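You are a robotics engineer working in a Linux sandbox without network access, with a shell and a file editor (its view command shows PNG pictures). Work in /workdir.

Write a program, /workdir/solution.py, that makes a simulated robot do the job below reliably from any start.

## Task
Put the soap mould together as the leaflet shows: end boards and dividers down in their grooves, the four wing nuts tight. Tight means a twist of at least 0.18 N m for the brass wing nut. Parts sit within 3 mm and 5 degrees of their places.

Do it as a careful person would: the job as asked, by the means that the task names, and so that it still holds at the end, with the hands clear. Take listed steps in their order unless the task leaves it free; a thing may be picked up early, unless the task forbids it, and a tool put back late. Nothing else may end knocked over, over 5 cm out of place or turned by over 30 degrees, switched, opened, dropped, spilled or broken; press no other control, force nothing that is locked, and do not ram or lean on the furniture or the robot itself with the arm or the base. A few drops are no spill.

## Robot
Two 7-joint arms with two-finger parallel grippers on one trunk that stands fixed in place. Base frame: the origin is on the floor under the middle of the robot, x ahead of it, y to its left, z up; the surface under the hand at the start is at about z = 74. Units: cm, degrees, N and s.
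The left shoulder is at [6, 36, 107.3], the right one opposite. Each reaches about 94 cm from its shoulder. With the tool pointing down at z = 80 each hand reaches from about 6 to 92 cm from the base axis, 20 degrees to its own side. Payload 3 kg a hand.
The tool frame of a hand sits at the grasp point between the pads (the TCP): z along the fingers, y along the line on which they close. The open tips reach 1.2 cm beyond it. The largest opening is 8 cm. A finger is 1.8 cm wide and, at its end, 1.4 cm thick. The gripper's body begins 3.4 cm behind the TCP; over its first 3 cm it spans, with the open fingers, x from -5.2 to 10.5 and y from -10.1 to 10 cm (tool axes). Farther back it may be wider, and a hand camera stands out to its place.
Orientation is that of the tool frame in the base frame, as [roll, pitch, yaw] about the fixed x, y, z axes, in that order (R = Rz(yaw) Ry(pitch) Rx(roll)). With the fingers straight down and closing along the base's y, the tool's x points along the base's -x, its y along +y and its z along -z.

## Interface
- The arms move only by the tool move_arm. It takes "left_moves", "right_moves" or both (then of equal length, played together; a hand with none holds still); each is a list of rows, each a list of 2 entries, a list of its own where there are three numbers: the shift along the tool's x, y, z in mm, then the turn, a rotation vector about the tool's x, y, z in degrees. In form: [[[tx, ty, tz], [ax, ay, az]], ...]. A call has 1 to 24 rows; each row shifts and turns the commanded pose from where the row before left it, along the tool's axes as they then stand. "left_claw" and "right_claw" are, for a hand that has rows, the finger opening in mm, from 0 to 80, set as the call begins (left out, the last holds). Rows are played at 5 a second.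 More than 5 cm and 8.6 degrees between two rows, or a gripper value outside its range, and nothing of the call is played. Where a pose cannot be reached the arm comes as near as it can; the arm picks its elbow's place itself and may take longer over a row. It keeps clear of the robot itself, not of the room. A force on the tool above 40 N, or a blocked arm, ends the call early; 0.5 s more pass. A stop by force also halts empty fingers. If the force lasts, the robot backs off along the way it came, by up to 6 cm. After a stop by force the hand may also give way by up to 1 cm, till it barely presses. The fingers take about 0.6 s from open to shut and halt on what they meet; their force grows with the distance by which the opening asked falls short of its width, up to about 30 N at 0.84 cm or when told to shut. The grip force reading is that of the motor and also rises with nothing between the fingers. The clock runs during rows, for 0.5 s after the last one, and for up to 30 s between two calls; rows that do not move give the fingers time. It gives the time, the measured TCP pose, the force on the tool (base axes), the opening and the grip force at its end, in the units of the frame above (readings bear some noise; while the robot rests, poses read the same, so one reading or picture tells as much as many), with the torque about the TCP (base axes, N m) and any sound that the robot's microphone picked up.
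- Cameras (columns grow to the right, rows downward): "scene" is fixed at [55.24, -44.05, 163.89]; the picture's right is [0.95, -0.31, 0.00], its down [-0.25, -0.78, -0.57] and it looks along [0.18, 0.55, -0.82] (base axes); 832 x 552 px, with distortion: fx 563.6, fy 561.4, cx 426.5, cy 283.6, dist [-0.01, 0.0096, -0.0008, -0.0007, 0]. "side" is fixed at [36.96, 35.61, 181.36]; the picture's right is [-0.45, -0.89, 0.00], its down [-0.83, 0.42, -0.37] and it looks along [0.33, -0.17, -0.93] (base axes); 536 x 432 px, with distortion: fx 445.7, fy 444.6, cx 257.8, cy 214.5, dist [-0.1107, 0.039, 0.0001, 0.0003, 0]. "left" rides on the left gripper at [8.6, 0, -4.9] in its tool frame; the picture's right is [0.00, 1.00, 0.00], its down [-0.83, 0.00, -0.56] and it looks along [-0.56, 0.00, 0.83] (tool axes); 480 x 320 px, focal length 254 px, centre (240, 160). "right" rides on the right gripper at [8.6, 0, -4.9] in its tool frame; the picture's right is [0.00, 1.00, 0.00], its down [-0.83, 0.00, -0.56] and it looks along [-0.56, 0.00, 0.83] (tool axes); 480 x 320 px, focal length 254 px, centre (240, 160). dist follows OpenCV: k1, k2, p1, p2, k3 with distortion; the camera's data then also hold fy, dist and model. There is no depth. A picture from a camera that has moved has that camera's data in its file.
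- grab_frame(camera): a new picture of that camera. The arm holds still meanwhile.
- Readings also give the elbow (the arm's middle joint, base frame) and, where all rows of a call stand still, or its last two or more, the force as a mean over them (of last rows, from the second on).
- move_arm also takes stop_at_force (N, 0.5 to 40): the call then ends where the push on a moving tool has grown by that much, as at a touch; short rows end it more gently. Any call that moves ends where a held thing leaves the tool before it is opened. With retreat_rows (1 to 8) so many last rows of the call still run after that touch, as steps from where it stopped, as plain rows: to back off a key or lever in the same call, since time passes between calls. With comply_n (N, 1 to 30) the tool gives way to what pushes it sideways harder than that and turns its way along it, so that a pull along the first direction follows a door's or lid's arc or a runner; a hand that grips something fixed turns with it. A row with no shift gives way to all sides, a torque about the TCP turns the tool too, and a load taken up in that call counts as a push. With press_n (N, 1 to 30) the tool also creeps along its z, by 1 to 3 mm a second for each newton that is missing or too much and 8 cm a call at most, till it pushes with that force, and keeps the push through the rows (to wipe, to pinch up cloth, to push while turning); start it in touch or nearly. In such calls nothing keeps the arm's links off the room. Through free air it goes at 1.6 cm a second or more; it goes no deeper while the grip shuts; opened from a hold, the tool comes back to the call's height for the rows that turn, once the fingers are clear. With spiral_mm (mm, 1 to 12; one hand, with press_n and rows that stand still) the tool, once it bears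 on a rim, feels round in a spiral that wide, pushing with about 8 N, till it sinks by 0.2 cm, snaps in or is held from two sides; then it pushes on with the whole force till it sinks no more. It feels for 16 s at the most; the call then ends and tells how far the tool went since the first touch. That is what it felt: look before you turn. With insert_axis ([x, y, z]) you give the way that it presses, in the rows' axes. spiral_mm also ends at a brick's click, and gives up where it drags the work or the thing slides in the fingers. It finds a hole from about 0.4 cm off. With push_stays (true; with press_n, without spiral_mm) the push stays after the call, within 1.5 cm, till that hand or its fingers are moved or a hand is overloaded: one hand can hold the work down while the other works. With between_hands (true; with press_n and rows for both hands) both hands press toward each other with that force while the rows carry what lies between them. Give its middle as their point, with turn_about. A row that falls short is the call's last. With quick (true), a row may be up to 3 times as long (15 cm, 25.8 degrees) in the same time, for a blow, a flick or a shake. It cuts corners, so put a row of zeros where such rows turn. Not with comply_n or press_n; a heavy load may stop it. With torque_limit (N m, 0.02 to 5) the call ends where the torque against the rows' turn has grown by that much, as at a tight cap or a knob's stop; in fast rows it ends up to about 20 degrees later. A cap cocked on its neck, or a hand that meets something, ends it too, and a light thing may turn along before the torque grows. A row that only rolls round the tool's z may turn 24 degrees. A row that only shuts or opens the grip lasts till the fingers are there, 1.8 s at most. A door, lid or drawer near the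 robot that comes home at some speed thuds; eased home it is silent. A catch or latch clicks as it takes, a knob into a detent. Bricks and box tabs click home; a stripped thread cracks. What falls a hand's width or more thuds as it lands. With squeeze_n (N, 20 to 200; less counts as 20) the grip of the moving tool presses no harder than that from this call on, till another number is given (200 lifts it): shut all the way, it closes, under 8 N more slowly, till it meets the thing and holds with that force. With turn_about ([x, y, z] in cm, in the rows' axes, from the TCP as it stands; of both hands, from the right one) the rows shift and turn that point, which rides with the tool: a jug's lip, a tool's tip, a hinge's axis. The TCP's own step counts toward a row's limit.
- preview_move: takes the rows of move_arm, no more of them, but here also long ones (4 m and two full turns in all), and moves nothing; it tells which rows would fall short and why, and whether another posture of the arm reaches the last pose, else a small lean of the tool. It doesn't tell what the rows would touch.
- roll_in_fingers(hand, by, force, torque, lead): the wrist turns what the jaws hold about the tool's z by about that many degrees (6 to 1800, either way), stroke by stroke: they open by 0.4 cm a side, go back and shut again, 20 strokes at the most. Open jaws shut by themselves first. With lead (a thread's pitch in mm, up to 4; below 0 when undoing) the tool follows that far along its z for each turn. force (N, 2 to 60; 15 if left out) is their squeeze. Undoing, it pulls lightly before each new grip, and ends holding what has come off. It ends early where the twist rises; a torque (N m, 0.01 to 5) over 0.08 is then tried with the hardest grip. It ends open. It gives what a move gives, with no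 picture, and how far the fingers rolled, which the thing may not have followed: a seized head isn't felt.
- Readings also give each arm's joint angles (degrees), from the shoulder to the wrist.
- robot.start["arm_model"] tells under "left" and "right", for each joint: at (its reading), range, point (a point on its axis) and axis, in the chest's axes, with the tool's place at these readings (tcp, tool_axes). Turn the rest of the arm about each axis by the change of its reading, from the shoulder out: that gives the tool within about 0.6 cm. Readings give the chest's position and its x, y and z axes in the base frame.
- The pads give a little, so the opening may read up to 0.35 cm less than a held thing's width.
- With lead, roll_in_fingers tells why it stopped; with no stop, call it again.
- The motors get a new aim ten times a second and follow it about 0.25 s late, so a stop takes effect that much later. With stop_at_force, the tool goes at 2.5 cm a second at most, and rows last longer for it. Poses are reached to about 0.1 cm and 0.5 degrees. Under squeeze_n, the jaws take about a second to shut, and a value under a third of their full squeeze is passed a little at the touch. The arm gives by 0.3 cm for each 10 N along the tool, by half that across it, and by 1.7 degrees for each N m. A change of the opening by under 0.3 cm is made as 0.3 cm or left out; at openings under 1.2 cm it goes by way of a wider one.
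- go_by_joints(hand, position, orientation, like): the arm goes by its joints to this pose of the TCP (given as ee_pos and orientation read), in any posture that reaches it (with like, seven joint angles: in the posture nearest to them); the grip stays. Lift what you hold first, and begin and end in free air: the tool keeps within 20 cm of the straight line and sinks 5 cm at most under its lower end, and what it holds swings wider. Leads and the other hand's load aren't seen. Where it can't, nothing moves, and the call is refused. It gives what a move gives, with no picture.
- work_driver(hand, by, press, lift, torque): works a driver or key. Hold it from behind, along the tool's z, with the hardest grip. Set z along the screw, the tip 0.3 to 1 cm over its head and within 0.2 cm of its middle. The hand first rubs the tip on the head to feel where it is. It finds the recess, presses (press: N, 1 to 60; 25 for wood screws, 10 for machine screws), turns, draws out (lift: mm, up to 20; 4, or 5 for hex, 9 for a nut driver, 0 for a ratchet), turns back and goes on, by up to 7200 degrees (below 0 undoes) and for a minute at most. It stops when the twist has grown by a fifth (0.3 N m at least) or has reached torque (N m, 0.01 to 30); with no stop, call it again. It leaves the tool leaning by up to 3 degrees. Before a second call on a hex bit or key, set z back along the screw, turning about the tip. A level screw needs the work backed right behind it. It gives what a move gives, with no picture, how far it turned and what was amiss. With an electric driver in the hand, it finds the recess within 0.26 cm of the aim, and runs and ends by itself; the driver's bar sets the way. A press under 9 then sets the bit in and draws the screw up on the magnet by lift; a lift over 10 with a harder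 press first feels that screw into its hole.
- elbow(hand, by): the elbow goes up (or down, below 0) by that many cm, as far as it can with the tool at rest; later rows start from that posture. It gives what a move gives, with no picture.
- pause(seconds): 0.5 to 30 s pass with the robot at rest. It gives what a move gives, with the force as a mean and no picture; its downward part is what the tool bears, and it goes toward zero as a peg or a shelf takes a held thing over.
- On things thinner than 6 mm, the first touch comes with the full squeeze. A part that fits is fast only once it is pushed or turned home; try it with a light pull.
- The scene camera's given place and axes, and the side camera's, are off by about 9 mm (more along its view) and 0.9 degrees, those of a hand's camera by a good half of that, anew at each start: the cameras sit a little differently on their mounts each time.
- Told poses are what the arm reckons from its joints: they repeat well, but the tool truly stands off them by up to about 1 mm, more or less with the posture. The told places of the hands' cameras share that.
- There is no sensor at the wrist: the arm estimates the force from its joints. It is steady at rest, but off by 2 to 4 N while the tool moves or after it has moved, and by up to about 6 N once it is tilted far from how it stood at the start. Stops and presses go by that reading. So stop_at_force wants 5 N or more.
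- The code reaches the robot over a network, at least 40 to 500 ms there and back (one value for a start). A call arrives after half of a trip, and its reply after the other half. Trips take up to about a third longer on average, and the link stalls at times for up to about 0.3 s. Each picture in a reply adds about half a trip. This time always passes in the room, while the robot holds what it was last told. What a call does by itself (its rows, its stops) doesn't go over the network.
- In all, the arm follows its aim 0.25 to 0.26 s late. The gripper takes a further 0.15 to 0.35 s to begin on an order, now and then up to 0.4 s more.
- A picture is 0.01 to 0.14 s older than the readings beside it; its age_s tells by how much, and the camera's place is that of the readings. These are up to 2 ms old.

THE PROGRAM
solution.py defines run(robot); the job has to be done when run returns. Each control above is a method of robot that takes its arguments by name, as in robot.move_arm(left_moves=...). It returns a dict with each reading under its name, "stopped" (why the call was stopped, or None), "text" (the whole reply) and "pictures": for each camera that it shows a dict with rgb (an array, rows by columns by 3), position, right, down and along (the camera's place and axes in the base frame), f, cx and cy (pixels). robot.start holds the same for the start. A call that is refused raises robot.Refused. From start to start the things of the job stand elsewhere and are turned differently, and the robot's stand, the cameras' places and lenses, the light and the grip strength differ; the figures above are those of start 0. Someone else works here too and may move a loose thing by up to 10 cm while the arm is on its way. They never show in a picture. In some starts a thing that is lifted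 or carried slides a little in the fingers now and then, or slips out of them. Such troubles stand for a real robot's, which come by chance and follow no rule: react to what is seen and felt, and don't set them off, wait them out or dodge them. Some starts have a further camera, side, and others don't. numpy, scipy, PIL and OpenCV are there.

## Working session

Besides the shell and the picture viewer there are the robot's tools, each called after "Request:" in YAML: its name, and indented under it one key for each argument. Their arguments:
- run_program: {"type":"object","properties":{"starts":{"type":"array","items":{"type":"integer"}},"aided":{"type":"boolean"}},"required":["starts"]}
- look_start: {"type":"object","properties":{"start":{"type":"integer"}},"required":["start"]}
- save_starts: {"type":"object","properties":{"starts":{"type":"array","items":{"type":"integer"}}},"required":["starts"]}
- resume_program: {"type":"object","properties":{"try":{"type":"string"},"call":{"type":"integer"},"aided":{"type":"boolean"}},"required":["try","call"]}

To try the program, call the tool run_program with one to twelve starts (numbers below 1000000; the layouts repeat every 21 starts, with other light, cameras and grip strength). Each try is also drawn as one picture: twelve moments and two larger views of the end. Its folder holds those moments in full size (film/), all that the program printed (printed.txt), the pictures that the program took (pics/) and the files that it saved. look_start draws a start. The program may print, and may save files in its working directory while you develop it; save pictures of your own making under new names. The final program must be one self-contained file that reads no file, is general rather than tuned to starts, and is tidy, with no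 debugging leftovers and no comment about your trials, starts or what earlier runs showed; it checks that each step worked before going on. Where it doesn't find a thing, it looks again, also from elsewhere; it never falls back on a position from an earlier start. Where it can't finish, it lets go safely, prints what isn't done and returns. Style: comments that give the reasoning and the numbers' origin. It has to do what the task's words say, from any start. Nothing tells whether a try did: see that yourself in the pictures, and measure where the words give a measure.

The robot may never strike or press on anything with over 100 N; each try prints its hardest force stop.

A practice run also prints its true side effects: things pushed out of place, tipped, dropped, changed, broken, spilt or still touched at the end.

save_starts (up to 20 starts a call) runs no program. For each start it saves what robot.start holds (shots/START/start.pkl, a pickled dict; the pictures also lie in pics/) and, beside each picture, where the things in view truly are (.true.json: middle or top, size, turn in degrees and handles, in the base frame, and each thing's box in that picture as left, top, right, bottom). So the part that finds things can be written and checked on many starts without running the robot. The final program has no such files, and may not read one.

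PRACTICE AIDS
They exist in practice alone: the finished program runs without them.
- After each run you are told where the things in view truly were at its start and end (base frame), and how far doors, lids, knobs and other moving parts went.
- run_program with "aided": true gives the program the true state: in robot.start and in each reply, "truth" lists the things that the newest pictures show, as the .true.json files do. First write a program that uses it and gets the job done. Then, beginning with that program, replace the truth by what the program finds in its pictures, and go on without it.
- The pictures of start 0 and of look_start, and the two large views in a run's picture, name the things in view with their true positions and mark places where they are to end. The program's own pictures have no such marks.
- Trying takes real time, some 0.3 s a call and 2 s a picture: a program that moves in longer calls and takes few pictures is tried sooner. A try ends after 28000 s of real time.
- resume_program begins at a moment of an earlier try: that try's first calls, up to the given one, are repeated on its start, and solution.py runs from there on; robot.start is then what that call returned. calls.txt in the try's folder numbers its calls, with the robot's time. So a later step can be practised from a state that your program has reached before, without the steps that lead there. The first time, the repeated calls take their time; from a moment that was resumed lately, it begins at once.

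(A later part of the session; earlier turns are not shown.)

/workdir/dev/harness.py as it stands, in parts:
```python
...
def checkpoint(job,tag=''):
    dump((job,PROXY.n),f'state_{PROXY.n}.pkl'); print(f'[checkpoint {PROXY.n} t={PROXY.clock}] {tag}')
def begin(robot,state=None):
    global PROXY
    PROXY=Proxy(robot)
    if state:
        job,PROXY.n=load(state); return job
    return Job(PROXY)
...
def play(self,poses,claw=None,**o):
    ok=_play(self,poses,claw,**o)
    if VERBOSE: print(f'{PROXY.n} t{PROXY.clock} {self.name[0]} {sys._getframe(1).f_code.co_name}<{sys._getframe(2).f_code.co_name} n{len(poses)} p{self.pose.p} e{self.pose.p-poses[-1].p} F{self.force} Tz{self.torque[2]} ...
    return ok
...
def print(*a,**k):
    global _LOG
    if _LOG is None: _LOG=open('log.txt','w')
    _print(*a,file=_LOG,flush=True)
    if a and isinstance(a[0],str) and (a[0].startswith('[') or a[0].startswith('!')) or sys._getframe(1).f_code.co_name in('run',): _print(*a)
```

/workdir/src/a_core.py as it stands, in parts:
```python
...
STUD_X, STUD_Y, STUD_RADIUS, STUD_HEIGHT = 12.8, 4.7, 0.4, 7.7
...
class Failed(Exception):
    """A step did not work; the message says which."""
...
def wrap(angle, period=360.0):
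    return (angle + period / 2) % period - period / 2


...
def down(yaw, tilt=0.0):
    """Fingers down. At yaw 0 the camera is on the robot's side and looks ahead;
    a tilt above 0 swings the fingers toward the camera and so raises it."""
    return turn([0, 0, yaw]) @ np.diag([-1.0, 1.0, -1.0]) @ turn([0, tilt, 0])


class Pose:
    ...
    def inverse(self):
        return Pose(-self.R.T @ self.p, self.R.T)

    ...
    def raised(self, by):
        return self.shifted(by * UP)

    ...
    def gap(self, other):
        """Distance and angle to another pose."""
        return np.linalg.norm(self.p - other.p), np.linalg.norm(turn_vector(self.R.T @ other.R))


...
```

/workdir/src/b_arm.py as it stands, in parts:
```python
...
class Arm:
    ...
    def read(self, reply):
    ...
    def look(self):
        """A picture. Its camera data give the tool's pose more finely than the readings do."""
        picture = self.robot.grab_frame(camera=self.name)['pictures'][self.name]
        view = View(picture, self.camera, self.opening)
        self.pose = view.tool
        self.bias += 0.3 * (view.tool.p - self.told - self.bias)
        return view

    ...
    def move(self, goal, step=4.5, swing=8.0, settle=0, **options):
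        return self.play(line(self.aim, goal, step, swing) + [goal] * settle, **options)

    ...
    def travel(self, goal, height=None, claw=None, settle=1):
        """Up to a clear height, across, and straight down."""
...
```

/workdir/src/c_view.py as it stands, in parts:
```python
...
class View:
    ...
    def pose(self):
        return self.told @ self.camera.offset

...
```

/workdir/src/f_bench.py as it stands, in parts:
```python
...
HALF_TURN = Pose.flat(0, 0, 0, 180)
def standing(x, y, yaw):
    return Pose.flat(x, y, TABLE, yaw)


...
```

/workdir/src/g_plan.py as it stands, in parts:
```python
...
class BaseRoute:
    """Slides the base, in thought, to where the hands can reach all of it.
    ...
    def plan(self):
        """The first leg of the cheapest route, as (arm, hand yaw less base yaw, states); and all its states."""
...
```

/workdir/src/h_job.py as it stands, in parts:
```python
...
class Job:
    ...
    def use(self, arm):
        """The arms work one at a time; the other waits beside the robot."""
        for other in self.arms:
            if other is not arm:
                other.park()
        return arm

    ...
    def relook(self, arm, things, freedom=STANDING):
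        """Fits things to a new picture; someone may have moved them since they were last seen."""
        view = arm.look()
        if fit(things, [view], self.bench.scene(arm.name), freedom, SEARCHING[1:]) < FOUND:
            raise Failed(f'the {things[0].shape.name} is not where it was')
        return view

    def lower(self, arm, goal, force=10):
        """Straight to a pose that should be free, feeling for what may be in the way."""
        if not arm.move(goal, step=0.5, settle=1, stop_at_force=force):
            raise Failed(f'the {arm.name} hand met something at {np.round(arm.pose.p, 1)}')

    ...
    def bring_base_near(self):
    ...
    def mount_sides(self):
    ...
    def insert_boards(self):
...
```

```bash
cd /workdir && cat src/g_plan.py src/h_job.py
```

```text
# ---------------------------------------------------------------- room for the hand
def patch(corner, first, second, spacing):
    """Points over a parallelogram."""
    u, v = (np.linspace(0, 1, int(np.linalg.norm(side) / spacing) + 2) for side in (first, second))
    return (np.array(corner) + u[:, None, None] * first + v[:, None] * second).reshape(-1, 3)


def body_points():
    """The hand behind its fingers, in the tool frame, 3 mm larger than it measures in pictures."""
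    angle = np.arange(0, 2 * np.pi, 0.3)
    wrist = [np.c_[5.5 * np.cos(angle), 5.5 * np.sin(angle), 0 * angle - back] for back in (11, 15, 20, 25)]
    outline = [(-2.0, -3.1, 10.6), (2.0, -3.1, 10.6), (3.4, -4.8, 10.6), (9.9, -4.8, 4.6), (11.2, -6.7, 4.6),
               (-2.0, -3.1, 10.6), (-3.4, -4.8, 10.6), (-2.8, -4.4, 2.1), (-5.4, -4.4, 2.1), (-5.5, -8.0, 2.1)]
    faces = [patch([x0, -min(y0, y1), z0], [x1 - x0, 0, z1 - z0], [0, 2 * min(y0, y1), 0], 0.9)
             for k, ((x0, z0, y0), (x1, z1, y1)) in enumerate(zip(outline, outline[1:])) if k != 4]
    return np.concatenate(wrist + faces)


BODY = body_points()


def hand_points(opening):
    outline = [(0.0, 1.25), (1.4, 1.25), (1.55, -0.6), (3.4, -3.4)]
    faces = [patch([-0.9, side * (opening / 2 + y0), z0], [0, side * (y1 - y0), z1 - z0], [1.8, 0, 0], 0.5)
             for side in (1, -1) for (y0, z0), (y1, z1) in zip(outline, outline[1:])]
    return np.concatenate(faces + [BODY])


class Relief:
    """How high things stand over each cell of the table; they count 3 mm wider than they are."""

    def __init__(self, bench, without=()):
        self.bench, self.grid = bench, bench.fine
        heights = np.float32(bench.backdrop)
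        solids = [solid for thing in bench.scene() if thing not in without for solid in thing.solids()]
        for solid in sorted(solids, key=lambda solid: solid[:, 2].max()):
            cv2.fillConvexPoly(heights, cv2.convexHull(self.grid.cells(solid)[:, ::-1].copy()), solid[:, 2].max())
        self.heights = cv2.dilate(heights, cv2.getStructuringElement(cv2.MORPH_ELLIPSE, (3, 3)))
        self.room = ndimage.distance_transform_edt((self.heights < TABLE + 0.1) & bench.on_table(self.grid.xy))
        self.room *= self.grid.cell

    def at(self, values, points):
        return values[tuple(np.moveaxis(self.grid.cells(points), -1, 0))]

    def admits(self, poses, opening):
        """Whether the hand can come straight down to each pose."""
        points = hand_points(opening)
        placed = np.array([pose(points) for pose in poses])
        return (placed[..., 2] > self.at(self.heights, placed) - 0.02).all(1)


# ---------------------------------------------------------------- places in the mould
def side_seat(k):
    """In the base's frame; the grooves face inward."""
    return Pose.flat(0, (-STUD_Y, STUD_Y)[k], BASE_SIZE[2], 180 * k)


def board_seat(k):
    return Pose([GROOVE_X[k], 0, BASE_SIZE[2]])


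STUDS = np.array([[x, y, STUD_HEIGHT] for x in (-STUD_X, STUD_X) for y in (-STUD_Y, STUD_Y)])


# ---------------------------------------------------------------- a route for the base
class BaseRoute:
    """Slides the base, in thought, to where the hands can reach all of it.

    A hand steers it by spreading its fingers between the two studs of one end.
    States are the base's x, y and yaw, the yaw pointing at the end that is held.
    """

    TURN = 4.0
    REGRIP = 40.0

    def __init__(self, bench, arms, obstacles, nuts):
        self.bench, self.arms = bench, arms
        here = bench.base.pose
        x, y = here.p[0] + np.arange(-34, 9), here.p[1] + np.arange(-26, 27)
        yaw = here.yaw + np.arange(0, 360, self.TURN)
        self.states = np.stack(np.meshgrid(x, y, yaw, indexing='ij'), -1)
        self.start = (34, 26, 0)
        self.hard, self.soft = self.gaps(obstacles, True), self.gaps(nuts, False)

    def place(self, local):
        """Where a point of the base lies in each state."""
        x, y, yaw = np.moveaxis(self.states, -1, 0)
        c, s = np.cos(np.radians(yaw)), np.sin(np.radians(yaw))
        return np.stack([x + c * local[0] - s * local[1], y + s * local[0] + c * local[1]], -1)

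    def gaps(self, things, with_table):
        """The distance from the base's rim to the nearest of these things, in each state."""
        bench = self.bench
        relief = Relief(bench, [t for t in bench.things if t not in things])
        room = relief.room if with_table else ndimage.distance_transform_edt(
            relief.heights <= np.float32(bench.backdrop) + 0.1) * relief.grid.cell
        half = np.array(BASE_SIZE[:2]) / 2
        rim = [half * [t, s] for s in (-1, 1) for t in np.linspace(-1, 1, 25)]
        rim += [half * [s, t] for s in (-1, 1) for t in np.linspace(-1, 1, 11)]
        return np.minimum.reduce([relief.at(room, self.place(point)) for point in rim])

    def spare_reach(self):
        """By how much the arms reach the farthest of the places in the mould, in each state."""
        left, right = (arm.kinematics for arm in self.arms)
        radii = [np.minimum(left.radius(self.place(stud)), right.radius(self.place(stud))) for stud in STUDS]
        radii += [left.radius(self.place(side_seat(k).p)) for k in (0, 1)]
        radii += [right.radius(self.place(board_seat(k).p)) for k in (0, 5)]
        return Kinematics.UPRIGHT_REACH - np.maximum.reduce(radii)

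    def plan(self):
        """The first leg of the cheapest route, as (arm, hand yaw less base yaw, states); and all its states."""
        grips = [(arm, flip) for arm in self.arms for flip in (0, 180)]
        hand = self.place([STUD_X, 0])
        free = self.hard > 0.3
        free[self.start[:2]][[0, len(self.states[0, 0]) // 2]] = True
        usable = np.array([free & arm.kinematics.reaches_upright(hand, self.states[..., 2] + flip)
                           for arm, flip in grips])
        number = np.where(usable, usable.cumsum().reshape(usable.shape) - 1, -1)
        # A narrow gap costs up to 9 times the way; a nut in the way has to be put aside first.
        price = 1 + 8 * ramp(self.hard, 2.0, 0.3) + 8 * ramp(self.soft, 1.2, 0.2)
        price, links = np.broadcast_to(price, usable.shape), []

        def link(others, cost):
            both = usable & (others >= 0)
            links.append((number[both], others[both], np.broadcast_to(cost, usable.shape)[both]))
        padded = np.pad(number, [(0, 0), (1, 1), (1, 1), (0, 0)], constant_values=-1)
        for step in itertools.product((-1, 0, 1), repeat=3):
            if any(step):
                length = np.hypot(np.hypot(*step[:2]), np.radians(self.TURN) * 10 * step[2])
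                link(np.roll(padded, step, (1, 2, 3))[:, 1:-1, 1:-1], price * length)
        half = usable.shape[3] // 2
        for other, end in itertools.product(range(4), (0, half)):
            if other or end:
                link(np.roll(number, (other, end), (0, 3)), self.REGRIP)
        rows, columns, costs = map(np.concatenate, zip(*links))
        starts = number[(slice(None),) + self.start[:2]][:, [0, half]]
        if starts.max() < 0:
            return None
        count = usable.sum()
        cost, before, _ = dijkstra(sparse.csr_matrix((costs, (rows, columns)), (count, count)),
                                   indices=starts[starts >= 0], min_only=True, return_predecessors=True)
        # Reach to spare, up to 3 cm, and room around the mould are worth a longer way.
        spare = self.spare_reach()
        lack = np.where(spare > 0.5, 10 * np.maximum(3 - spare, 0) + 6 * np.maximum(4 - self.hard, 0), np.inf)
        total = cost + np.broadcast_to(lack, usable.shape)[usable]
        if not np.isfinite(total.min()):
            return None
        nodes = [total.argmin()]
        while before[nodes[-1]] >= 0:
            nodes.append(before[nodes[-1]])
        route = np.argwhere(usable)[nodes[::-1]]
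        states = self.states[tuple(route[:, 1:].T)]
        regrips = (np.diff(route[:, 0]) != 0) | (np.abs(wrap(np.diff(states[:, 2]))) > 90)
        leg = states[:np.append(regrips, True).argmax() + 1]
        return (*grips[route[0, 0]], leg), states


# ---------------------------------------------------------------- the job
# x, y, z, yaw and tilt of the views. They differ in place, height and yaw, as the calibration needs.
SURVEY = {
    'left': [(60, 14, 108, 0, 8), (64, 36, 110, 0, 8), (60, 58, 108, 0, 8), (70, 50, 104, -90, 15),
             (68, 34, 102, -160, 20), (66, 26, 92, -160, 10), (66, 26, 92, -45, 0), (68, 24, 92, 70, 0),
             (68, 24, 103, 70, 10)],
    'right': [(62, -38, 108, 0, 8), (62, -14, 108, 0, 8), (68, -30, 104, 90, 15), (68, -14, 102, 170, 20),
              (66, -10, 92, 170, 10), (66, -10, 92, 60, 0), (68, -14, 92, -55, 0), (68, -16, 103, -55, 10)],
}


class Job:
    def __init__(self, robot):
        self.arms = self.left, self.right = Arm(robot, 'left'), Arm(robot, 'right')
        self.bench = Bench()

    def use(self, arm):
        """The arms work one at a time; the other waits beside the robot."""
        for other in self.arms:
            if other is not arm:
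                other.park()
        return arm

    def survey(self):
        views = []
        for arm in self.arms[::-1]:
            self.use(arm)
            own = []
            for x, y, z, yaw, tilt in SURVEY[arm.name]:
                arm.travel(Pose([x, y, z], down(yaw, tilt)), settle=1)
                own.append(arm.look())
            if not arm.camera.seated and arm.camera.calibrate(own) < 100:
                raise Failed(f'the {arm.name} camera could not be calibrated')
            views += own
        bench = self.bench
        bench.find_table(views)
        bench.base = bench.find_base(views)
        bench.block, bench.boards = bench.find_block(views, range(6))
        bench.sides = bench.find_sides(views, 2)
        bench.nuts = bench.find_nuts(views, 4)

    def relook(self, arm, things, freedom=STANDING):
        """Fits things to a new picture; someone may have moved them since they were last seen."""
        view = arm.look()
        if fit(things, [view], self.bench.scene(arm.name), freedom, SEARCHING[1:]) < FOUND:
            raise Failed(f'the {things[0].shape.name} is not where it was')
        return view

    def lower(self, arm, goal, force=10):
        """Straight to a pose that should be free, feeling for what may be in the way."""
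        if not arm.move(goal, step=0.5, settle=1, stop_at_force=force):
            raise Failed(f'the {arm.name} hand met something at {np.round(arm.pose.p, 1)}')

    def take(self, arm, thing, grip, opening, width, above=6.0):
        """Picks a thing up; `grip` is the tool's pose in the thing's frame."""
        self.use(arm).travel((thing.pose @ grip).raised(above), claw=opening)
        self.relook(arm, [thing])
        goal = thing.pose @ grip
        arm.move(goal.raised(above))
        self.lower(arm, goal)
        arm.grip(0, rows=6)
        # The pads give, so the opening reads up to 0.35 cm less than the width.
        if not width[0] - 0.37 < arm.opening < width[1] + 0.15:
            raise Failed(f'the fingers missed the {thing.shape.name}')
        thing.pose = arm.look().tool.inverse() @ thing.pose
        thing.holder, thing.seat, arm.load = arm.name, None, thing

    def release(self, arm, opening):
        thing = arm.load
        thing.pose = arm.look().tool @ thing.pose
        thing.holder = arm.load = None
        arm.grip(opening)

    def check_load(self, arm, view):
        """Measures how the load lies in the fingers: it can slide between the pads and pivot on them."""
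        thing = arm.load
        if arm.opening < 0.05:
            raise Failed(f'the {thing.shape.name} slipped out of the fingers')
        if fit([thing], [view], self.bench.scene(arm.name), (0.4, 0.1, 0.4, 1.0, 5.0, 1.5), SEARCHING[1:]) < FOUND:
            raise Failed(f'the {thing.shape.name} has shifted in the fingers')

    # ------------------------------------------------------------ the base
    def bring_base_near(self):
        bench = self.bench
        for attempt in range(8):
            route = BaseRoute(bench, self.arms, [bench.block] + bench.sides + bench.boards, bench.nuts)
            if route.spare_reach()[route.start] > (0.0 if attempt else 2.0):
                return
            plan = route.plan()
            (arm, flip, leg), states = plan
            self.steer_base(arm, flip, leg)

    def steer_base(self, arm, flip, states):
        base = self.bench.base
        if abs(wrap(states[0, 2] - base.pose.yaw)) > 90:
            base.pose = base.pose @ HALF_TURN
        grip = Pose([STUD_X, 0, STUD_HEIGHT - 0.5], down(flip))
        self.use(arm).travel((base.pose @ grip).raised(8), claw=4.5)
        self.relook(arm, [base])
        arm.move((base.pose @ grip).raised(3))
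        self.lower(arm, base.pose @ grip)
        # Spread against both studs, the fingers stop at 6.8 cm.
        if not 6.2 < arm.grip(8.0, rows=5) < 7.4:
            raise Failed('the fingers missed the studs')
        for first in range(1, len(states), 6):
            poses = [standing(*state) for state in states[first:first + 6]]
            arm.play([pose @ grip for pose in poses])
            base.pose = poses[-1]
            self.relook(arm, [base])
            if (np.array(base.pose.gap(poses[-1])) > [1.0, 4.0]).any():
                break
        arm.grip(4.5)
        arm.move(arm.aim.raised(8), step=2.5)
        self.relook(arm, [base])

    # ------------------------------------------------------------ sides and boards
    def best_grip(self, arm, thing, seats, height, opening):
        """The grip, on the thing's top, that leans least and serves both to take and to seat it."""
        relief = Relief(self.bench, [thing])
        for tilt in (0, 5, -5, 10, -10, 15, 20, 25):
            for flip, seat in itertools.product((0, 180), seats):
                grip = Pose([0, 0, height], down(flip + (0 if thing.shape is SIDE else 90), tilt))
                poses = [thing.pose @ grip, self.bench.base.pose @ seat @ grip]
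                raised = [pose.raised(9) for pose in poses]
                if arm.kinematics.reaches(poses + raised).all() and relief.admits(poses, opening).all():
                    return abs(tilt), grip, seat
        return np.inf, None, None

    def line_up(self, arm, place, tolerance=0.04):
        """Brings the load to the pose that `place` gives for each new picture."""
        for _ in range(4):
            view = arm.look()
            self.check_load(arm, view)
            want = place(view) @ arm.load.pose.inverse()
            error = want(arm.load.solids()[0]) - view.tool(arm.load.solids()[0])
            if np.abs(error[:, :2]).max() < tolerance and np.abs(error[:, 2]).max() < 0.12:
                break
            arm.move(want @ view.tool.inverse() @ arm.aim, settle=1)

    def mount_sides(self):
        bench, arm = self.bench, self.left
        while loose := [side for side in bench.sides if side.seat is None]:
            free = {0, 1} - {side.seat for side in bench.sides}
            grips = {(side, k): self.best_grip(arm, side, [side_seat(k)], SIDE_SIZE[2] - 0.7, 3.6)
                     for side in loose for k in free}
            order = min((list(zip(loose, seats)) for seats in itertools.permutations(free)),
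                        key=lambda pairs: sum(min(grips[pair][0], 99) for pair in pairs))
            side, k = min(order, key=lambda pair: grips[pair][0])
            _, grip, seat = grips[side, k]
            self.take(arm, side, grip, 3.6, (2.4, 2.4))
            self.seat_side(arm, side, k)

    def seat_side(self, arm, side, k):
        bench = self.bench
        hover = STUD_TOP - FLOOR + 0.5
        arm.travel((bench.base.pose @ side_seat(k)).raised(hover + 0.5) @ side.pose.inverse())

        def place(view):
            if fit(bench.mould(), [view], bench.scene(arm.name), reaches=SEARCHING[1:]) < FOUND:
                raise Failed('the base is not where it was')
            return (bench.base.pose @ side_seat(k)).raised(hover)
        self.line_up(arm, place)
        top = arm.aim
        arm.move(top.raised(-1.1), step=0.25, settle=1, stop_at_force=8)
        self.check_load(arm, arm.look())
        arm.move(top.raised(-hover - 0.3), step=0.4, settle=1, stop_at_force=8)
        self.check_load(arm, arm.look())
        self.release(arm, 3.6)
        side.seat = k
        arm.move(arm.aim.raised(7), step=2.5)
        self.relook(arm, [side], (0.2, 0.2, 0.3, 0.5, 0.5, 1.0))

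    def insert_boards(self):
        bench, arm = self.bench, self.right
        for shape in (END, DIVIDER):
            while loose := [b for b in bench.boards if b.shape is shape and b.seat is None]:
                k = min(k for k in range(6) if BOARDS[k] is shape and k not in [b.seat for b in bench.boards])
                board, thickness = loose[0], 2 * shape.high[0]
                _, grip, seat = self.best_grip(arm, board, [board_seat(k), board_seat(k) @ HALF_TURN],
                                               shape.high[2] - 0.6, thickness + 1.0)
                self.take(arm, board, grip, thickness + 1.0, (thickness, thickness))
                self.seat_board(arm, board, k, seat)

    def groove_place(self, arm, view, k, seat):
        """Where a board belongs, from the two grooves as they stand: the sides have play on the studs."""
        bench = self.bench
        scene = bench.scene(arm.name)
        if fit(bench.mould(), [view], scene, reaches=SEARCHING[1:]) < FOUND:
            raise Failed('the mould is not where it was')
        ends = []
        for side in sorted(bench.sides, key=lambda side: side.seat):
            fit([side], [view], scene, (0.05, 0.05, 0.0, 0.0, 0.0, 0.15), (0.2, 0.15))
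            ends.append(side.pose([GROOVE_X[k] * (1, -1)[side.seat], 0, 0]))
        middle = Pose(np.mean(ends, 0), turn([0, 0, heading(ends[1] - ends[0]) - 90]))
        return middle @ Pose(R=seat.R)

    def seat_board(self, arm, board, k, seat):
        bench = self.bench
        hover = SIDE_SIZE[2] + 0.4
        arm.travel((bench.base.pose @ seat).raised(hover + 0.5) @ board.pose.inverse())
        self.line_up(arm, lambda view: self.groove_place(arm, view, k, seat).raised(hover))
        top = arm.aim
        arm.move(top.raised(-0.75), step=0.25, settle=1)
        self.check_load(arm, arm.look())
        arm.move(top.raised(-hover - 0.3), step=0.4, settle=1, stop_at_force=8)
        self.check_load(arm, arm.look())
        self.release(arm, 2 * board.shape.high[0] + 1.0)
        board.seat = k
        arm.move(arm.aim.raised(7), step=2.5)
        self.relook(arm, [board], (0.2, 0.2, 0.3, 0.5, 0.5, 1.0))
```

```bash
cd /workdir && cat dev/harness.py dev/build.sh dev/x2.py dev/lib.py dev/data.py dev/sheet.py; ls runs/014_start20 runs/014_start20/*/; cat runs/014_start20/calls.txt | tail -12
```

```text
# ================= dev harness
import pickle,sys,os,time,io
np.set_printoptions(precision=2,suppress=True,linewidth=200)
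class Proxy:
    def __init__(s,robot,n=0): s.r=robot; s.n=n; s.start=robot.start; s.Refused=robot.Refused; s.clock=0; s.truth={}
    def __getattr__(s,k):
        f=getattr(s.r,k)
        def g(**kw):
            s.n+=1; out=f(**kw); s.clock=out.get('clock',s.clock); s.last=out
            if k=='move_arm': s.lastmove=out
            return out
        return g
SHAPES=dict(BASE=BASE,SIDE=SIDE,END=END,DIVIDER=DIVIDER,NUT=NUT,BLOCK=BLOCK)
class Pk(pickle.Pickler):
    def persistent_id(s,o):
        if isinstance(o,Proxy): return 'robot'
        if isinstance(o,Shape): return [k for k,v in SHAPES.items() if v is o][0]
        if isinstance(o,type) and globals().get(o.__name__) is o and o.__module__==__name__: return 'class:'+o.__name__
        if isinstance(o,Grid): return 'grid:%r'%o.cell
class Un(pickle.Unpickler):
    def persistent_load(s,i):
        if i=='robot': return PROXY
        if i.startswith('class:'): return globals()[i[6:]]
        if i.startswith('grid:'): return Grid(float(i[5:]))
        return SHAPES[i]
def dump(o,f):
    with open(f,'wb') as fh: Pk(fh).dump(o)
def load(f): return Un(open(f,'rb')).load()
def checkpoint(job,tag=''):
    dump((job,PROXY.n),f'state_{PROXY.n}.pkl'); print(f'[checkpoint {PROXY.n} t={PROXY.clock}] {tag}')
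def begin(robot,state=None):
    global PROXY
    PROXY=Proxy(robot)
    if state:
        job,PROXY.n=load(state); return job
    return Job(PROXY)
import traceback
VERBOSE=True; OVERLAY=True
def pstr(p): return f'{p.p} r{turn_vector(p.R if p.R[2,2]>-0.3 else p.R@np.diag([-1.,1,-1]))}'
_play=Arm.play
def play(self,poses,claw=None,**o):
    ok=_play(self,poses,claw,**o)
    if VERBOSE: print(f'{PROXY.n} t{PROXY.clock} {self.name[0]} {sys._getframe(1).f_code.co_name}<{sys._getframe(2).f_code.co_name} n{len(poses)} p{self.pose.p} e{self.pose.p-poses[-1].p} F{self.force} Tz{self.torque[2]} o{self.opening}'+(f' STOP {self.stopped[:70]}' if self.stopped else '')+''.join(' SOUND '+l for l in PROXY.lastmove['text'].split('\n') if 'sound' in l.lower() or 'hear' in l.lower()))
    return ok
Arm.play=play
_fit=fit
def fit(things,views,scene,freedom=STANDING,reaches=TRACKING):
    before=things[0].pose; sh=_fit(things,views,scene,freedom,reaches); t=things[0]
    if len(views)==1:
        if VERBOSE: print(f'    fit {t.shape.name}{"+%d"%(len(things)-1) if len(things)>1 else ""} {"held" if t.holder else ""} share {sh:.2f} {pstr(t.pose)} d{t.pose.p-before.p} {turn_vector(t.pose.R@before.R.T)}')
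        if OVERLAY:
            v=views[0]
            if not hasattr(v,'dbg'): v.dbg=cv2.resize(v.rgb,None,fx=2,fy=2,interpolation=cv2.INTER_CUBIC); v.num=PROXY.n
            for th in things:
                i,o,g=edge_offsets(v,th,[x for x in scene if x not in things]+things,0.2)
                for p,oo in zip(v.project(th.seen_from(v)(th.shape.points[i])),o):
                    cv2.circle(v.dbg,tuple(np.round((p+.5)*2-.5).astype(int)),1,(0,255,0) if abs(oo)<1.5 else (255,0,255),-1)
            cv2.imwrite(f'fit_{v.num:04d}.jpg',v.dbg[...,::-1])
    return sh
_print=print; _LOG=None
def print(*a,**k):
    global _LOG
    if _LOG is None: _LOG=open('log.txt','w')
    _print(*a,file=_LOG,flush=True)
    if a and isinstance(a[0],str) and (a[0].startswith('[') or a[0].startswith('!')) or sys._getframe(1).f_code.co_name in('run',): _print(*a)
#!/bin/bash
# build.sh main.py : dev build; prints go to log.txt in the run folder
cd /workdir; cat src/*.py dev/harness.py $1 > solution.py; python3 -m py_compile solution.py
def run(robot):
    job=begin(robot); job.survey(); checkpoint(job)
    try:
        job.bring_base_near(); checkpoint(job)
        job.mount_sides(); checkpoint(job)
        job.insert_boards(); checkpoint(job)
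    except Exception: print(traceback.format_exc()[-700:])
import glob,sys,time,pickle
sys.path.insert(0,'/workdir/dev')
_src=''.join(open(f).read() for f in sorted(glob.glob('/workdir/src/*.py')))
open('/tmp/lib_src.py','w').write(_src)
exec(compile(_src,'/tmp/lib_src.py','exec'))
from data import *
np.set_printoptions(precision=3,suppress=True,linewidth=160)
from PIL import Image
cals=pickle.load(open('/workdir/dev/cals.pkl','rb'))
def cam(s,h):
    c=Camera(); p,R,w=cals[s,h]; c.offset=Pose(p,R); c.white=w; c.seated=True; return c
def sviews(s):
    d=survey(s); out=[]
    for h in('left','right'):
        c=cam(s,h); out+=[View(p,c,o) for p,o in d[h]]
    return out
def true_things(s):
    T=truth(s); o=[]
    x,y,z,a=T['mould base'][0]; o.append(Thing(BASE,Pose.flat(x,y,TABLE,a)))
    for x,y,z,a in T['mould side']: o.append(Thing(SIDE,Pose.flat(x,y,TABLE,a)))
    x,y,z,a=T['slotted block'][0]; o.append(Thing(BLOCK,Pose.flat(x,y,TABLE,a)))
    for x,y,z,a in T['end board']: o.append(Thing(END,Pose.flat(x,y,TABLE+.8,a)))
    for x,y,z,a in T['mould divider']: o.append(Thing(DIVIDER,Pose.flat(x,y,TABLE+.8,a)))
    for x,y,z,a in T['brass wing nut']: o.append(Thing(NUT,lying_nut(x,y,a)))
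    return o
class FakeArm:
    def __init__(s,name):
        d=survey(0)['start']; s.name=name; s.load=None
        s.kinematics=Kinematics(d['arm_model'][name],Pose(d['chest position'],np.array(d['chest axes']).T))
def true_bench(s):
    import os
    f=f'/tmp/table_{s}.pkl'; b=Bench()
    if not os.path.exists(f):
        b.find_table(sviews(s)); pickle.dump((b.front,b.right,b.left,b.backdrop),open(f,'wb'))
    b.front,b.right,b.left,b.backdrop=pickle.load(open(f,'rb'))
    t=true_things(s); b.base=t[0]; b.sides=t[1:3]; b.block=t[3]; b.nuts=t[10:]
    b.boards=sorted(t[4:10],key=lambda x:b.block.pose.inverse()(x.middle)[0])
    return b
def draw(b,extra=(),scale=4):
    g=b.fine; im=np.full((int(66*scale),int(150*scale),3),120,np.uint8)
    P=lambda p:np.round((np.array([88-p[...,1],112-p[...,0]]).T)*scale).astype(np.int32)
    bd=cv2.resize(np.uint8((b.backdrop>74.1)|~b.on_table(g.xy))[::-1,::-1],im.shape[1::-1]); im[bd>0]=60
    for pts,col in extra: cv2.polylines(im,[P(np.array(pts))],True,col,1)
    for t in b.things:
        for so in t.solids(): cv2.fillConvexPoly(im,cv2.convexHull(P(so)),{'base':(90,50,40),'side':(230,180,120),'wing nut':(255,230,0),'slotted block':(70,40,30)}.get(t.shape.name,(255,255,255)))
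    return im
import pickle,glob,json,re,numpy as np
def survey(s):
    f=glob.glob(f'/workdir/runs/01[12]_start{s}/survey.pkl')[0]
    return pickle.load(open(f,'rb'))
STARTS=list(range(21))+[121,222,323]
def truth(s):
    s%=21; th={}
    for f in glob.glob(f'/workdir/shots/{s}/pics/*.true.json'):
        for t in json.load(open(f))['things']:
            th[(t['name'],tuple(t['centre']))]=t
    out={}
    for (n,c),t in sorted(th.items()): out.setdefault(n,[]).append((*c,t['yaw']))
    b=np.array(out['end board']+out['mould divider'])
    out['slotted block']=[(b[:,0].mean(),b[:,1].mean(),75.2,b[0,3])]
    return out
import sys,glob,os
from PIL import Image,ImageDraw
def sheet(files,cols,scale,out,crop=None):
    ims=[]
    for f in files:
        im=Image.open(f).convert('RGB')
        if crop: im=im.crop(crop)
        im=im.resize((int(im.width*scale),int(im.height*scale)),Image.BICUBIC if scale>=1 else Image.LANCZOS)
        ImageDraw.Draw(im).text((3,3),os.path.basename(f),fill=(255,255,0)); ims.append(im)
    w=max(i.width for i in ims);h=max(i.height for i in ims)
    rows=(len(ims)+cols-1)//cols
    S=Image.new('RGB',(cols*w,rows*h))
    for i,im in enumerate(ims): S.paste(im,((i%cols)*w,(i//cols)*h))
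    S.save(out)
if __name__=='__main__':
    # sheet.py out cols scale crop|- files...
    crop=None if sys.argv[4]=='-' else tuple(map(int,sys.argv[4].split(',')))
    sheet(sys.argv[5:],int(sys.argv[2]),float(sys.argv[3]),sys.argv[1],crop)
runs/014_start20:
calls.txt
film
film.png
fit_0040.jpg
fit_0045.jpg
fit_0047.jpg
log.txt
pics
printed.txt
solution.py
state_38.pkl

runs/014_start20/film/:
00_0s.png
01_5s.png
02_13s.png
03_24s.png
04_31s.png
05_39s.png
06_45s.png
07_52s.png
08_59s.png
09_80s.png
10_86s.png
11_91s.png

runs/014_start20/pics/:
000_left.json
000_left.png
000_right.json
000_right.png
000_scene.json
000_scene.png
000_side.json
000_side.png
001_left.json
001_left.png
002_right.json
002_right.png
006_right.json
006_right.png
008_right.json
008_right.png
011_right.json
011_right.png
013_right.json
013_right.png
016_right.json
016_right.png
018_right.json
018_right.png
021_right.json
021_right.png
024_right.json
024_right.png
028_left.json
028_left.png
030_left.json
030_left.png
033_left.json
033_left.png
035_left.json
035_left.png
038_left.json
038_left.png
040_left.json
040_left.png
043_left.json
043_left.png
045_left.json
045_left.png
048_left.json
048_left.png
051_left.json
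051_left.png
057_left.json
057_left.png
059_left.json
059_left.png
36 64.4 s grab_frame
37 66.2 s move_arm
38 66.6 s grab_frame
39 80.1 s move_arm
40 80.5 s grab_frame
41 82.0 s move_arm
42 84.3 s move_arm
43 85.8 s move_arm
44 87.9 s move_arm
45 88.2 s grab_frame
46 90.1 s move_arm
47 90.5 s grab_frame
```

```bash
cd /workdir && python3 dev/sheet.py /tmp/s.png 2 0.8 - runs/014_start20/fit_0040.jpg runs/014_start20/fit_0045.jpg runs/014_start20/fit_0047.jpg runs/014_start20/film/11_91s.png; cat runs/014_start20/printed.txt | tail -30
```

```text
[checkpoint 38 t=66.2] 
Traceback (most recent call last):
  File "solution.py", line 1314, in run
    job.bring_base_near(); checkpoint(job)
    ~~~~~~~~~~~~~~~~~~~^^
  File "solution.py", line 1124, in bring_base_near
    self.steer_base(arm, flip, leg)
    ~~~~~~~~~~~~~~~^^^^^^^^^^^^^^^^
  File "solution.py", line 1142, in steer_base
    self.relook(arm, [base])
    ~~~~~~~~~~~^^^^^^^^^^^^^
  File "solution.py", line 1079, in relook
    raise Failed(f'the {things[0].shape.name} is not where it was')
<run_path>.Failed: the base is not where it was
```

View /tmp/s.png

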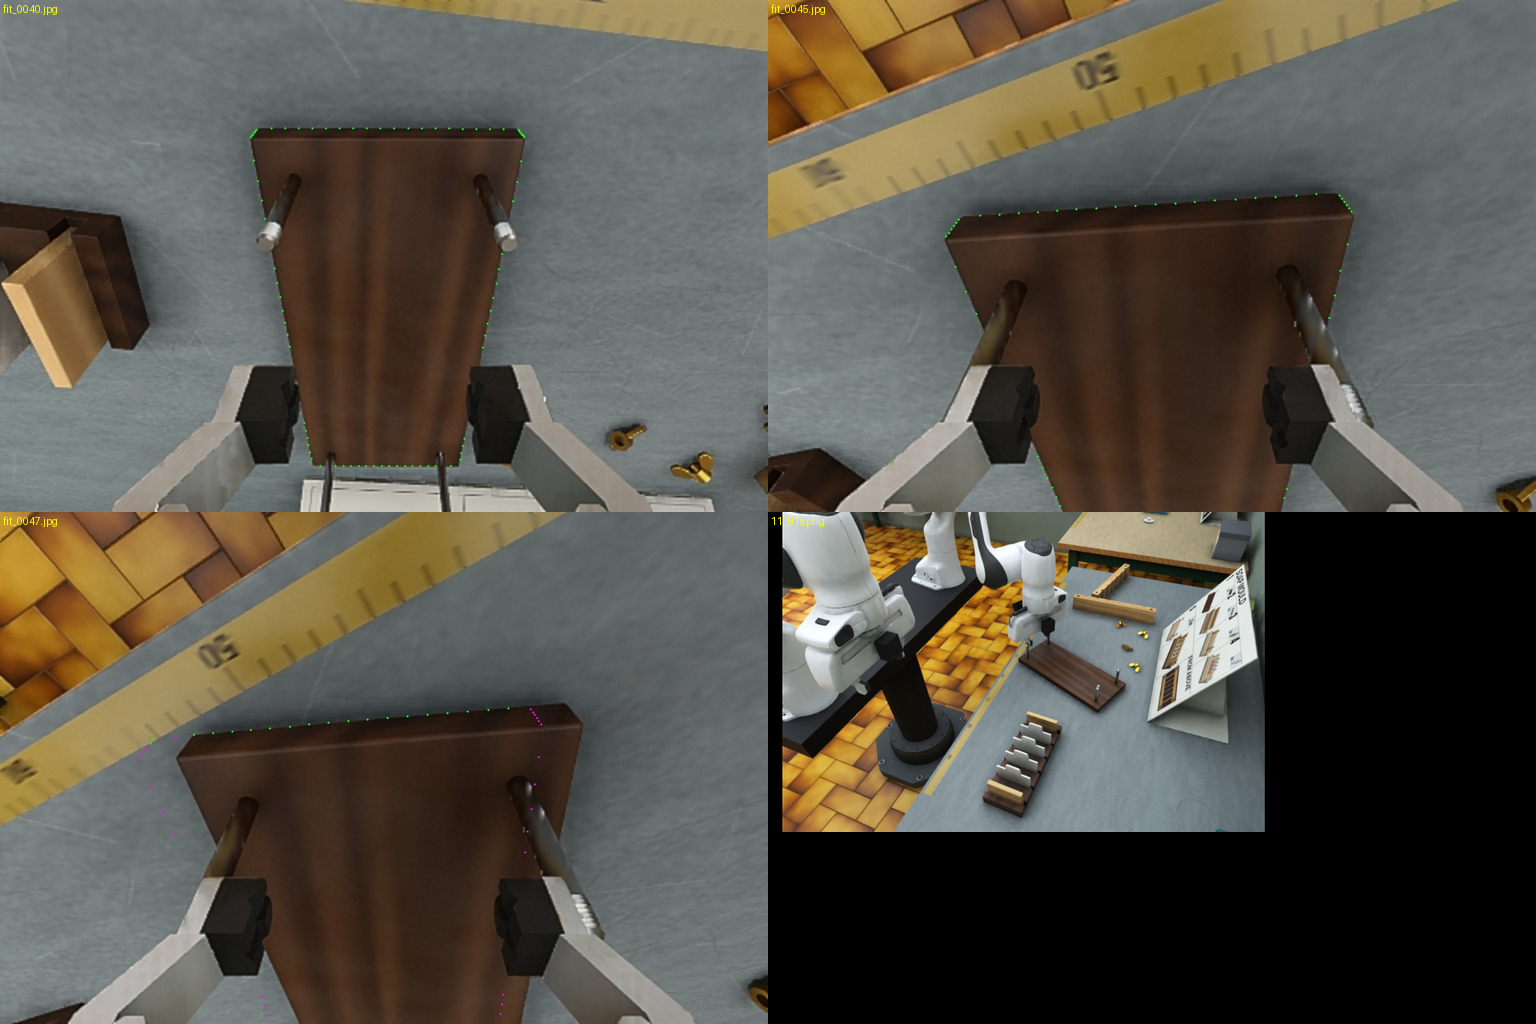

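```bash
cd /workdir && cat > dev/x3.py <<'EOF'
def run(robot):
    job=begin(robot,'/workdir/runs/014_start20/state_38.pkl')
    bench=job.bench
    route = BaseRoute(bench, job.arms, [bench.block] + bench.sides + bench.boards, bench.nuts)
    (arm,flip,states),_=route.plan()
    print(states)
    base=bench.base
    if abs(wrap(states[0, 2] - base.pose.yaw)) > 90: base.pose = base.pose @ HALF_TURN
    grip = Pose([STUD_X, 0, STUD_HEIGHT - 0.3], down(flip))
    job.use(arm).travel((base.pose @ grip).raised(8), claw=4.5)
    job.relook(arm, [base])
    arm.move((base.pose @ grip).raised(3))
    job.lower(arm, base.pose @ grip)
    for o in (5.4,5.8,6.2,6.6,7.0,7.5,8.0):
        arm.grip(o,rows=3); print(o,arm.opening,PROXY.last['left_finger_force'],arm.force,arm.torque,arm.pose.p,arm.stopped)
        if arm.stopped: break
    arm.look()
    for s in states[1:]:
        arm.play([standing(*s)@grip]); print(s,arm.opening,PROXY.last['left_finger_force'],arm.force,arm.torque,arm.stopped)
        if arm.stopped: print(PROXY.last['text'][:600]); break
    arm.look()
    arm.grip(4.5); arm.move(arm.aim.raised(8),step=2.5); arm.look()
EOF
dev/build.sh dev/x3.py
```

```text
(no output)
```

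Request:
resume_program:
  try: "runs/014_start20"
  call: 38

```text
start 20: the program ran to its end; ended at 130 s after 35 calls; force stops 0; side effects: none; picture: runs/015_start20/film.png
truly, at the start (base frame, cm): mould base middle [73.9, -5.5, 77.8], turned 6.0 degrees; mould side middle [75.5, 34.1, 76.6], turned 0.0 degrees; mould side middle [71.2, 51.2, 76.6], turned -104.0 degrees; end board middle [70.3, -24.2, 77.4], turned -92.0 degrees; mould divider middle [70.1, -28.2, 78.3], turned -92.0 degrees; mould divider middle [70.0, -32.2, 78.3], turned -92.0 degrees; mould divider middle [69.9, -36.2, 78.3], turned -92.0 degrees; mould divider middle [69.8, -40.2, 78.3], turned -92.0 degrees; end board middle [69.7, -44.2, 77.4], turned -92.0 degrees; brass wing nut middle [84.0, 16.8, 74.6], turned 160.0 degrees; brass wing nut middle [88.0, 25.4, 74.6], turned -31.0 degrees; brass wing nut middle [88.0, 8.2, 74.6], turned -41.0 degrees; brass wing nut middle [79.8, 28.3, 74.6], turned 35.0 degrees; slotted block middle [70.0, -34.2, 75.2], turned -92.0 degrees
truly, at the end (base frame, cm): mould base middle [68.6, -0.3, 77.8], turned -67.0 degrees; mould side middle [75.5, 34.1, 76.6], turned 0.0 degrees; mould side middle [71.2, 51.2, 76.6], turned -104.0 degrees; end board middle [70.3, -24.2, 77.4], turned -92.0 degrees; mould divider middle [70.1, -28.2, 78.3], turned -92.0 degrees; mould divider middle [70.0, -32.2, 78.3], turned -92.0 degrees; mould divider middle [69.9, -36.2, 78.3], turned -92.0 degrees; mould divider middle [69.8, -40.2, 78.3], turned -92.0 degrees; end board middle [69.7, -44.2, 77.4], turned -92.0 degrees; brass wing nut middle [84.0, 16.8, 74.6], turned 160.0 degrees; brass wing nut middle [88.0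, 25.4, 74.6], turned -31.0 degrees; brass wing nut middle [88.0, 8.2, 74.6], turned -41.0 degrees; brass wing nut middle [79.8, 28.3, 74.6], turned 35.0 degrees; slotted block middle [70.0, -34.2, 75.2], turned -92.0 degrees; leaflet middle [103.7, 9.6, 87.3], turned -89.0 degrees
[[ 74.06  -5.46 185.92]
 [ 74.06  -5.46 181.92]
 [ 74.06  -5.46 177.92]
 [ 74.06  -5.46 173.92]
 [ 73.06  -4.46 169.92]
 [ 72.06  -3.46 165.92]
 [ 71.06  -3.46 161.92]
 [ 70.06  -2.46 157.92]
 [ 70.06  -2.46 153.92]
 [ 70.06  -2.46 149.92]
 [ 70.06  -2.46 145.92]
 [ 70.06  -2.46 141.92]
 [ 70.06  -2.46 137.92]
 [ 70.06  -2.46 133.92]
 [ 70.06  -2.46 129.92]
 [ 70.06  -2.46 125.92]
 [ 70.06  -2.46 121.92]
 [ 70.06  -2.46 117.92]
 [ 69.06  -1.46 113.92]
 [ 68.06  -0.46 109.92]]
5.4 5.4 0.0 [-0.7 -1.4  1.3] [ 0.3  -0.07  0.12] [61.34 -6.75 81.3 ] None
5.8 5.78 0.0 [-1.   0.   1.6] [ 0.3  -0.07  0.11] [61.34 -6.72 81.3 ] None
6.2 5.97 0.1 [-1.5 -0.5  1.4] [ 0.01 -0.05  0.11] [61.34 -6.72 81.3 ] None
6.6 6.19 0.2 [-0.7 -2.   1.3] [ 0.55 -0.08  0.22] [61.33 -6.72 81.29] None
7.0 6.42 0.1 [-3.3 -0.5  6.2] [0.75 0.05 0.23] [61.31 -6.71 81.28] None
7.5 6.73 0.0 [-2.1 -2.2 -1.6] [ 0.27 -0.05 -0.09] [61.36 -6.73 81.3 ] None
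8.0 6.92 0.1 [-1.1 -2.9 -0.7] [ 0.33  0.   -0.17] [61.33 -6.79 81.28] None
[ 74.06  -5.46 181.92] 6.92 0.1 [-2.2 -2.4 -1.6] [ 0.15 -0.07  0.02] None
[ 74.06  -5.46 177.92] 6.92 0.0 [-1.3 -1.  -3.4] [ 0.09 -0.1   0.1 ] None
[ 74.06  -5.46 173.92] 6.92 0.1 [-0.1 -1.2 -3. ] [0.18 0.15 0.12] None
[ 73.06  -4.46 169.92] 6.92 0.1 [ 1.3 -3.  -3.5] [ 0.26  0.17 -0.46] None
[ 72.06  -3.46 165.92] 6.92 0.1 [ 0.6 -3.6 -3.8] [ 0.32  0.12 -0.42] None
[ 71.06  -3.46 161.92] 6.92 0.1 [-1.3  0.8 -2. ] [ 0.37 -0.26  0.25] None
[ 70.06  -2.46 157.92] 6.92 0.2 [ 0.1 -1.7 -4. ] [ 0.44  0.09 -0.01] None
[ 70.06  -2.46 153.92] 6.92 0.0 [ 0.2 -1.5 -3.2] [0.2  0.19 0.04] None
[ 70.06  -2.46 149.92] 6.92 0.1 [-0.1 -1.  -3.7] [ 0.53 -0.07  0.15] None
[ 70.06  -2.46 145.92] 6.92 0.0 [ 0.1 -0.8 -3.7] [ 0.57 -0.2   0.3 ] None
[ 70.06  -2.46 141.92] 6.92 0.2 [-2.  -0.1 -3.6] [ 0.21 -0.09  0.1 ] None
[ 70.06  -2.46 137.92] 6.92 0.1 [-1.1  0.1 -4.7] [0.23 0.12 0.16] None
[ 70.06  -2.46 133.92] 6.92 0.1 [-1.7  0.2 -3.1] [ 0.3  -0.04  0.05] None
[ 70.06  -2.46 129.92] 6.92 0.1 [-1.5  0.4 -2.5] [ 0.25 -0.26  0.18] None
[ 70.06  -2.46 125.92] 6.92 0.0 [-0.7  0.2 -4.1] [ 0.02 -0.09  0.07] None
[ 70.06  -2.46 121.92] 6.92 0.0 [-0.5  0.1 -3.4] [0.07 0.01 0.07] None
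[ 70.06  -2.46 117.92] 6.92 0.0 [-2.3  0.9  0.2] [ 0.57 -0.38  0.14] None
[ 69.06  -1.46 113.92] 6.92 0.0 [ 0.8 -3.8 -4.3] [ 0.48 -0.09  0.33] None
[ 68.06  -0.46 109.92] 6.92 0.0 [-0.2 -3.1 -2.7] [ 0.64 -0.15 -0.13] None
```

```bash
cd /workdir && python3 - <<'EOF'
import re
p='src/h_job.py'; s=open(p).read()
a=s.index("        grip = Pose([STUD_X, 0, STUD_HEIGHT - 0.5], down(flip))"); b=s.index("    # ------------------------------------------------------------ sides and boards")
s=s[:a]+'''        grip = Pose([STUD_X, 0, STUD_HEIGHT - 0.3], down(flip))
        self.use(arm).travel((base.pose @ grip).raised(8), claw=5.0)
        self.relook(arm, [base])
        arm.move((base.pose @ grip).raised(2.5))
        self.lower(arm, base.pose @ grip)
        # The fingers meet the studs at 5.8 cm; spread in one go, they would knock against them.
        for opening in (6.0, 6.6, 7.3):
            arm.grip(opening, rows=2)
        if arm.opening > 7.0:
            raise Failed('the fingers missed the studs')
        for first in range(1, len(states), 6):
            arrived = arm.play([standing(*state) @ grip for state in states[first:first + 6]])
            led = arm.pose @ grip.inverse()
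            base.pose = standing(*led.p[:2], led.yaw)
            self.relook(arm, [base])
            if not arrived or (np.array(base.pose.gap(led)) > [1.2, 5.0]).any():
                break
        arm.grip(5.0)
        arm.move(arm.aim.raised(8), step=2.5)
        self.relook(arm, [base])

'''+s[b:]
open(p,'w').write(s)
EOF
cat > dev/x2.py <<'EOF'
def run(robot):
    job=begin(robot,'/workdir/runs/014_start20/state_38.pkl')
    try:
        job.bring_base_near(); checkpoint(job)
        job.mount_sides(); checkpoint(job)
        job.insert_boards(); checkpoint(job)
    except Exception: print(traceback.format_exc()[-700:])
EOF
dev/build.sh dev/x2.py
```

```text
(no output)
```

Request:
resume_program:
  try: "runs/014_start20"
  call: 38

```text
start 20: the program ran to its end; ended at 204 s after 76 calls; force stops 0; side effects: none; picture: runs/016_start20/film.png
truly, at the start (base frame, cm): mould base middle [73.9, -5.5, 77.8], turned 6.0 degrees; mould side middle [75.5, 34.1, 76.6], turned 0.0 degrees; mould side middle [71.2, 51.2, 76.6], turned -104.0 degrees; end board middle [70.3, -24.2, 77.4], turned -92.0 degrees; mould divider middle [70.1, -28.2, 78.3], turned -92.0 degrees; mould divider middle [70.0, -32.2, 78.3], turned -92.0 degrees; mould divider middle [69.9, -36.2, 78.3], turned -92.0 degrees; mould divider middle [69.8, -40.2, 78.3], turned -92.0 degrees; end board middle [69.7, -44.2, 77.4], turned -92.0 degrees; brass wing nut middle [84.0, 16.8, 74.6], turned 160.0 degrees; brass wing nut middle [88.0, 25.4, 74.6], turned -31.0 degrees; brass wing nut middle [88.0, 8.2, 74.6], turned -41.0 degrees; brass wing nut middle [79.8, 28.3, 74.6], turned 35.0 degrees; slotted block middle [70.0, -34.2, 75.2], turned -92.0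 degrees
truly, at the end (base frame, cm): mould base middle [67.9, -1.1, 77.8], turned -64.0 degrees; mould side middle [63.6, -3.2, 78.4], turned -64.0 degrees; mould side middle [72.1, 0.9, 78.4], turned 116.0 degrees; end board middle [70.3, -24.2, 77.4], turned -92.0 degrees; mould divider middle [70.1, -28.2, 78.3], turned -92.0 degrees; mould divider middle [70.0, -32.2, 78.3], turned -92.0 degrees; mould divider middle [69.9, -36.2, 78.3], turned -92.0 degrees; mould divider middle [69.8, -40.2, 78.3], turned -92.0 degrees; end board middle [69.7, -44.2, 77.4], turned -92.0 degrees; brass wing nut middle [84.0, 16.8, 74.6], turned 160.0 degrees; brass wing nut middle [88.0, 25.4, 74.6], turned -31.0 degrees; brass wing nut middle [88.0, 8.2, 74.6], turned -41.0 degrees; brass wing nut middle [79.8, 28.3, 74.6], turned 35.0 degrees; slotted block middle [70.0, -34.2, 75.2], turned -92.0 degrees
[checkpoint 66 t=122.0] 
[checkpoint 113 t=199.2] 
Traceback (most recent call last):
  File "solution.py", line 1318, in run
    job.insert_boards(); checkpoint(job)
    ~~~~~~~~~~~~~~~~~^^
  File "solution.py", line 1216, in insert_boards
    self.take(arm, board, grip, thickness + 1.0, (thickness, thickness))
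    ~~~~~~~~~^^^^^^^^^^^^^^^^^^^^^^^^^^^^^^^^^^^^^^^^^^^^^^^^^^^^^^^^^^^
  File "solution.py", line 1089, in take
    self.use(arm).travel((thing.pose @ grip).raised(above), claw=opening)
                          ~~~~~~~~~~~^~~~~~
  File "solution.py", line 85, in __matmul__
    return Pose(self.p + self.R @ other.p, self.R @ other.R)
                                  ^^^^^^^
AttributeError: 'NoneType' object has no attribute 'p'
```

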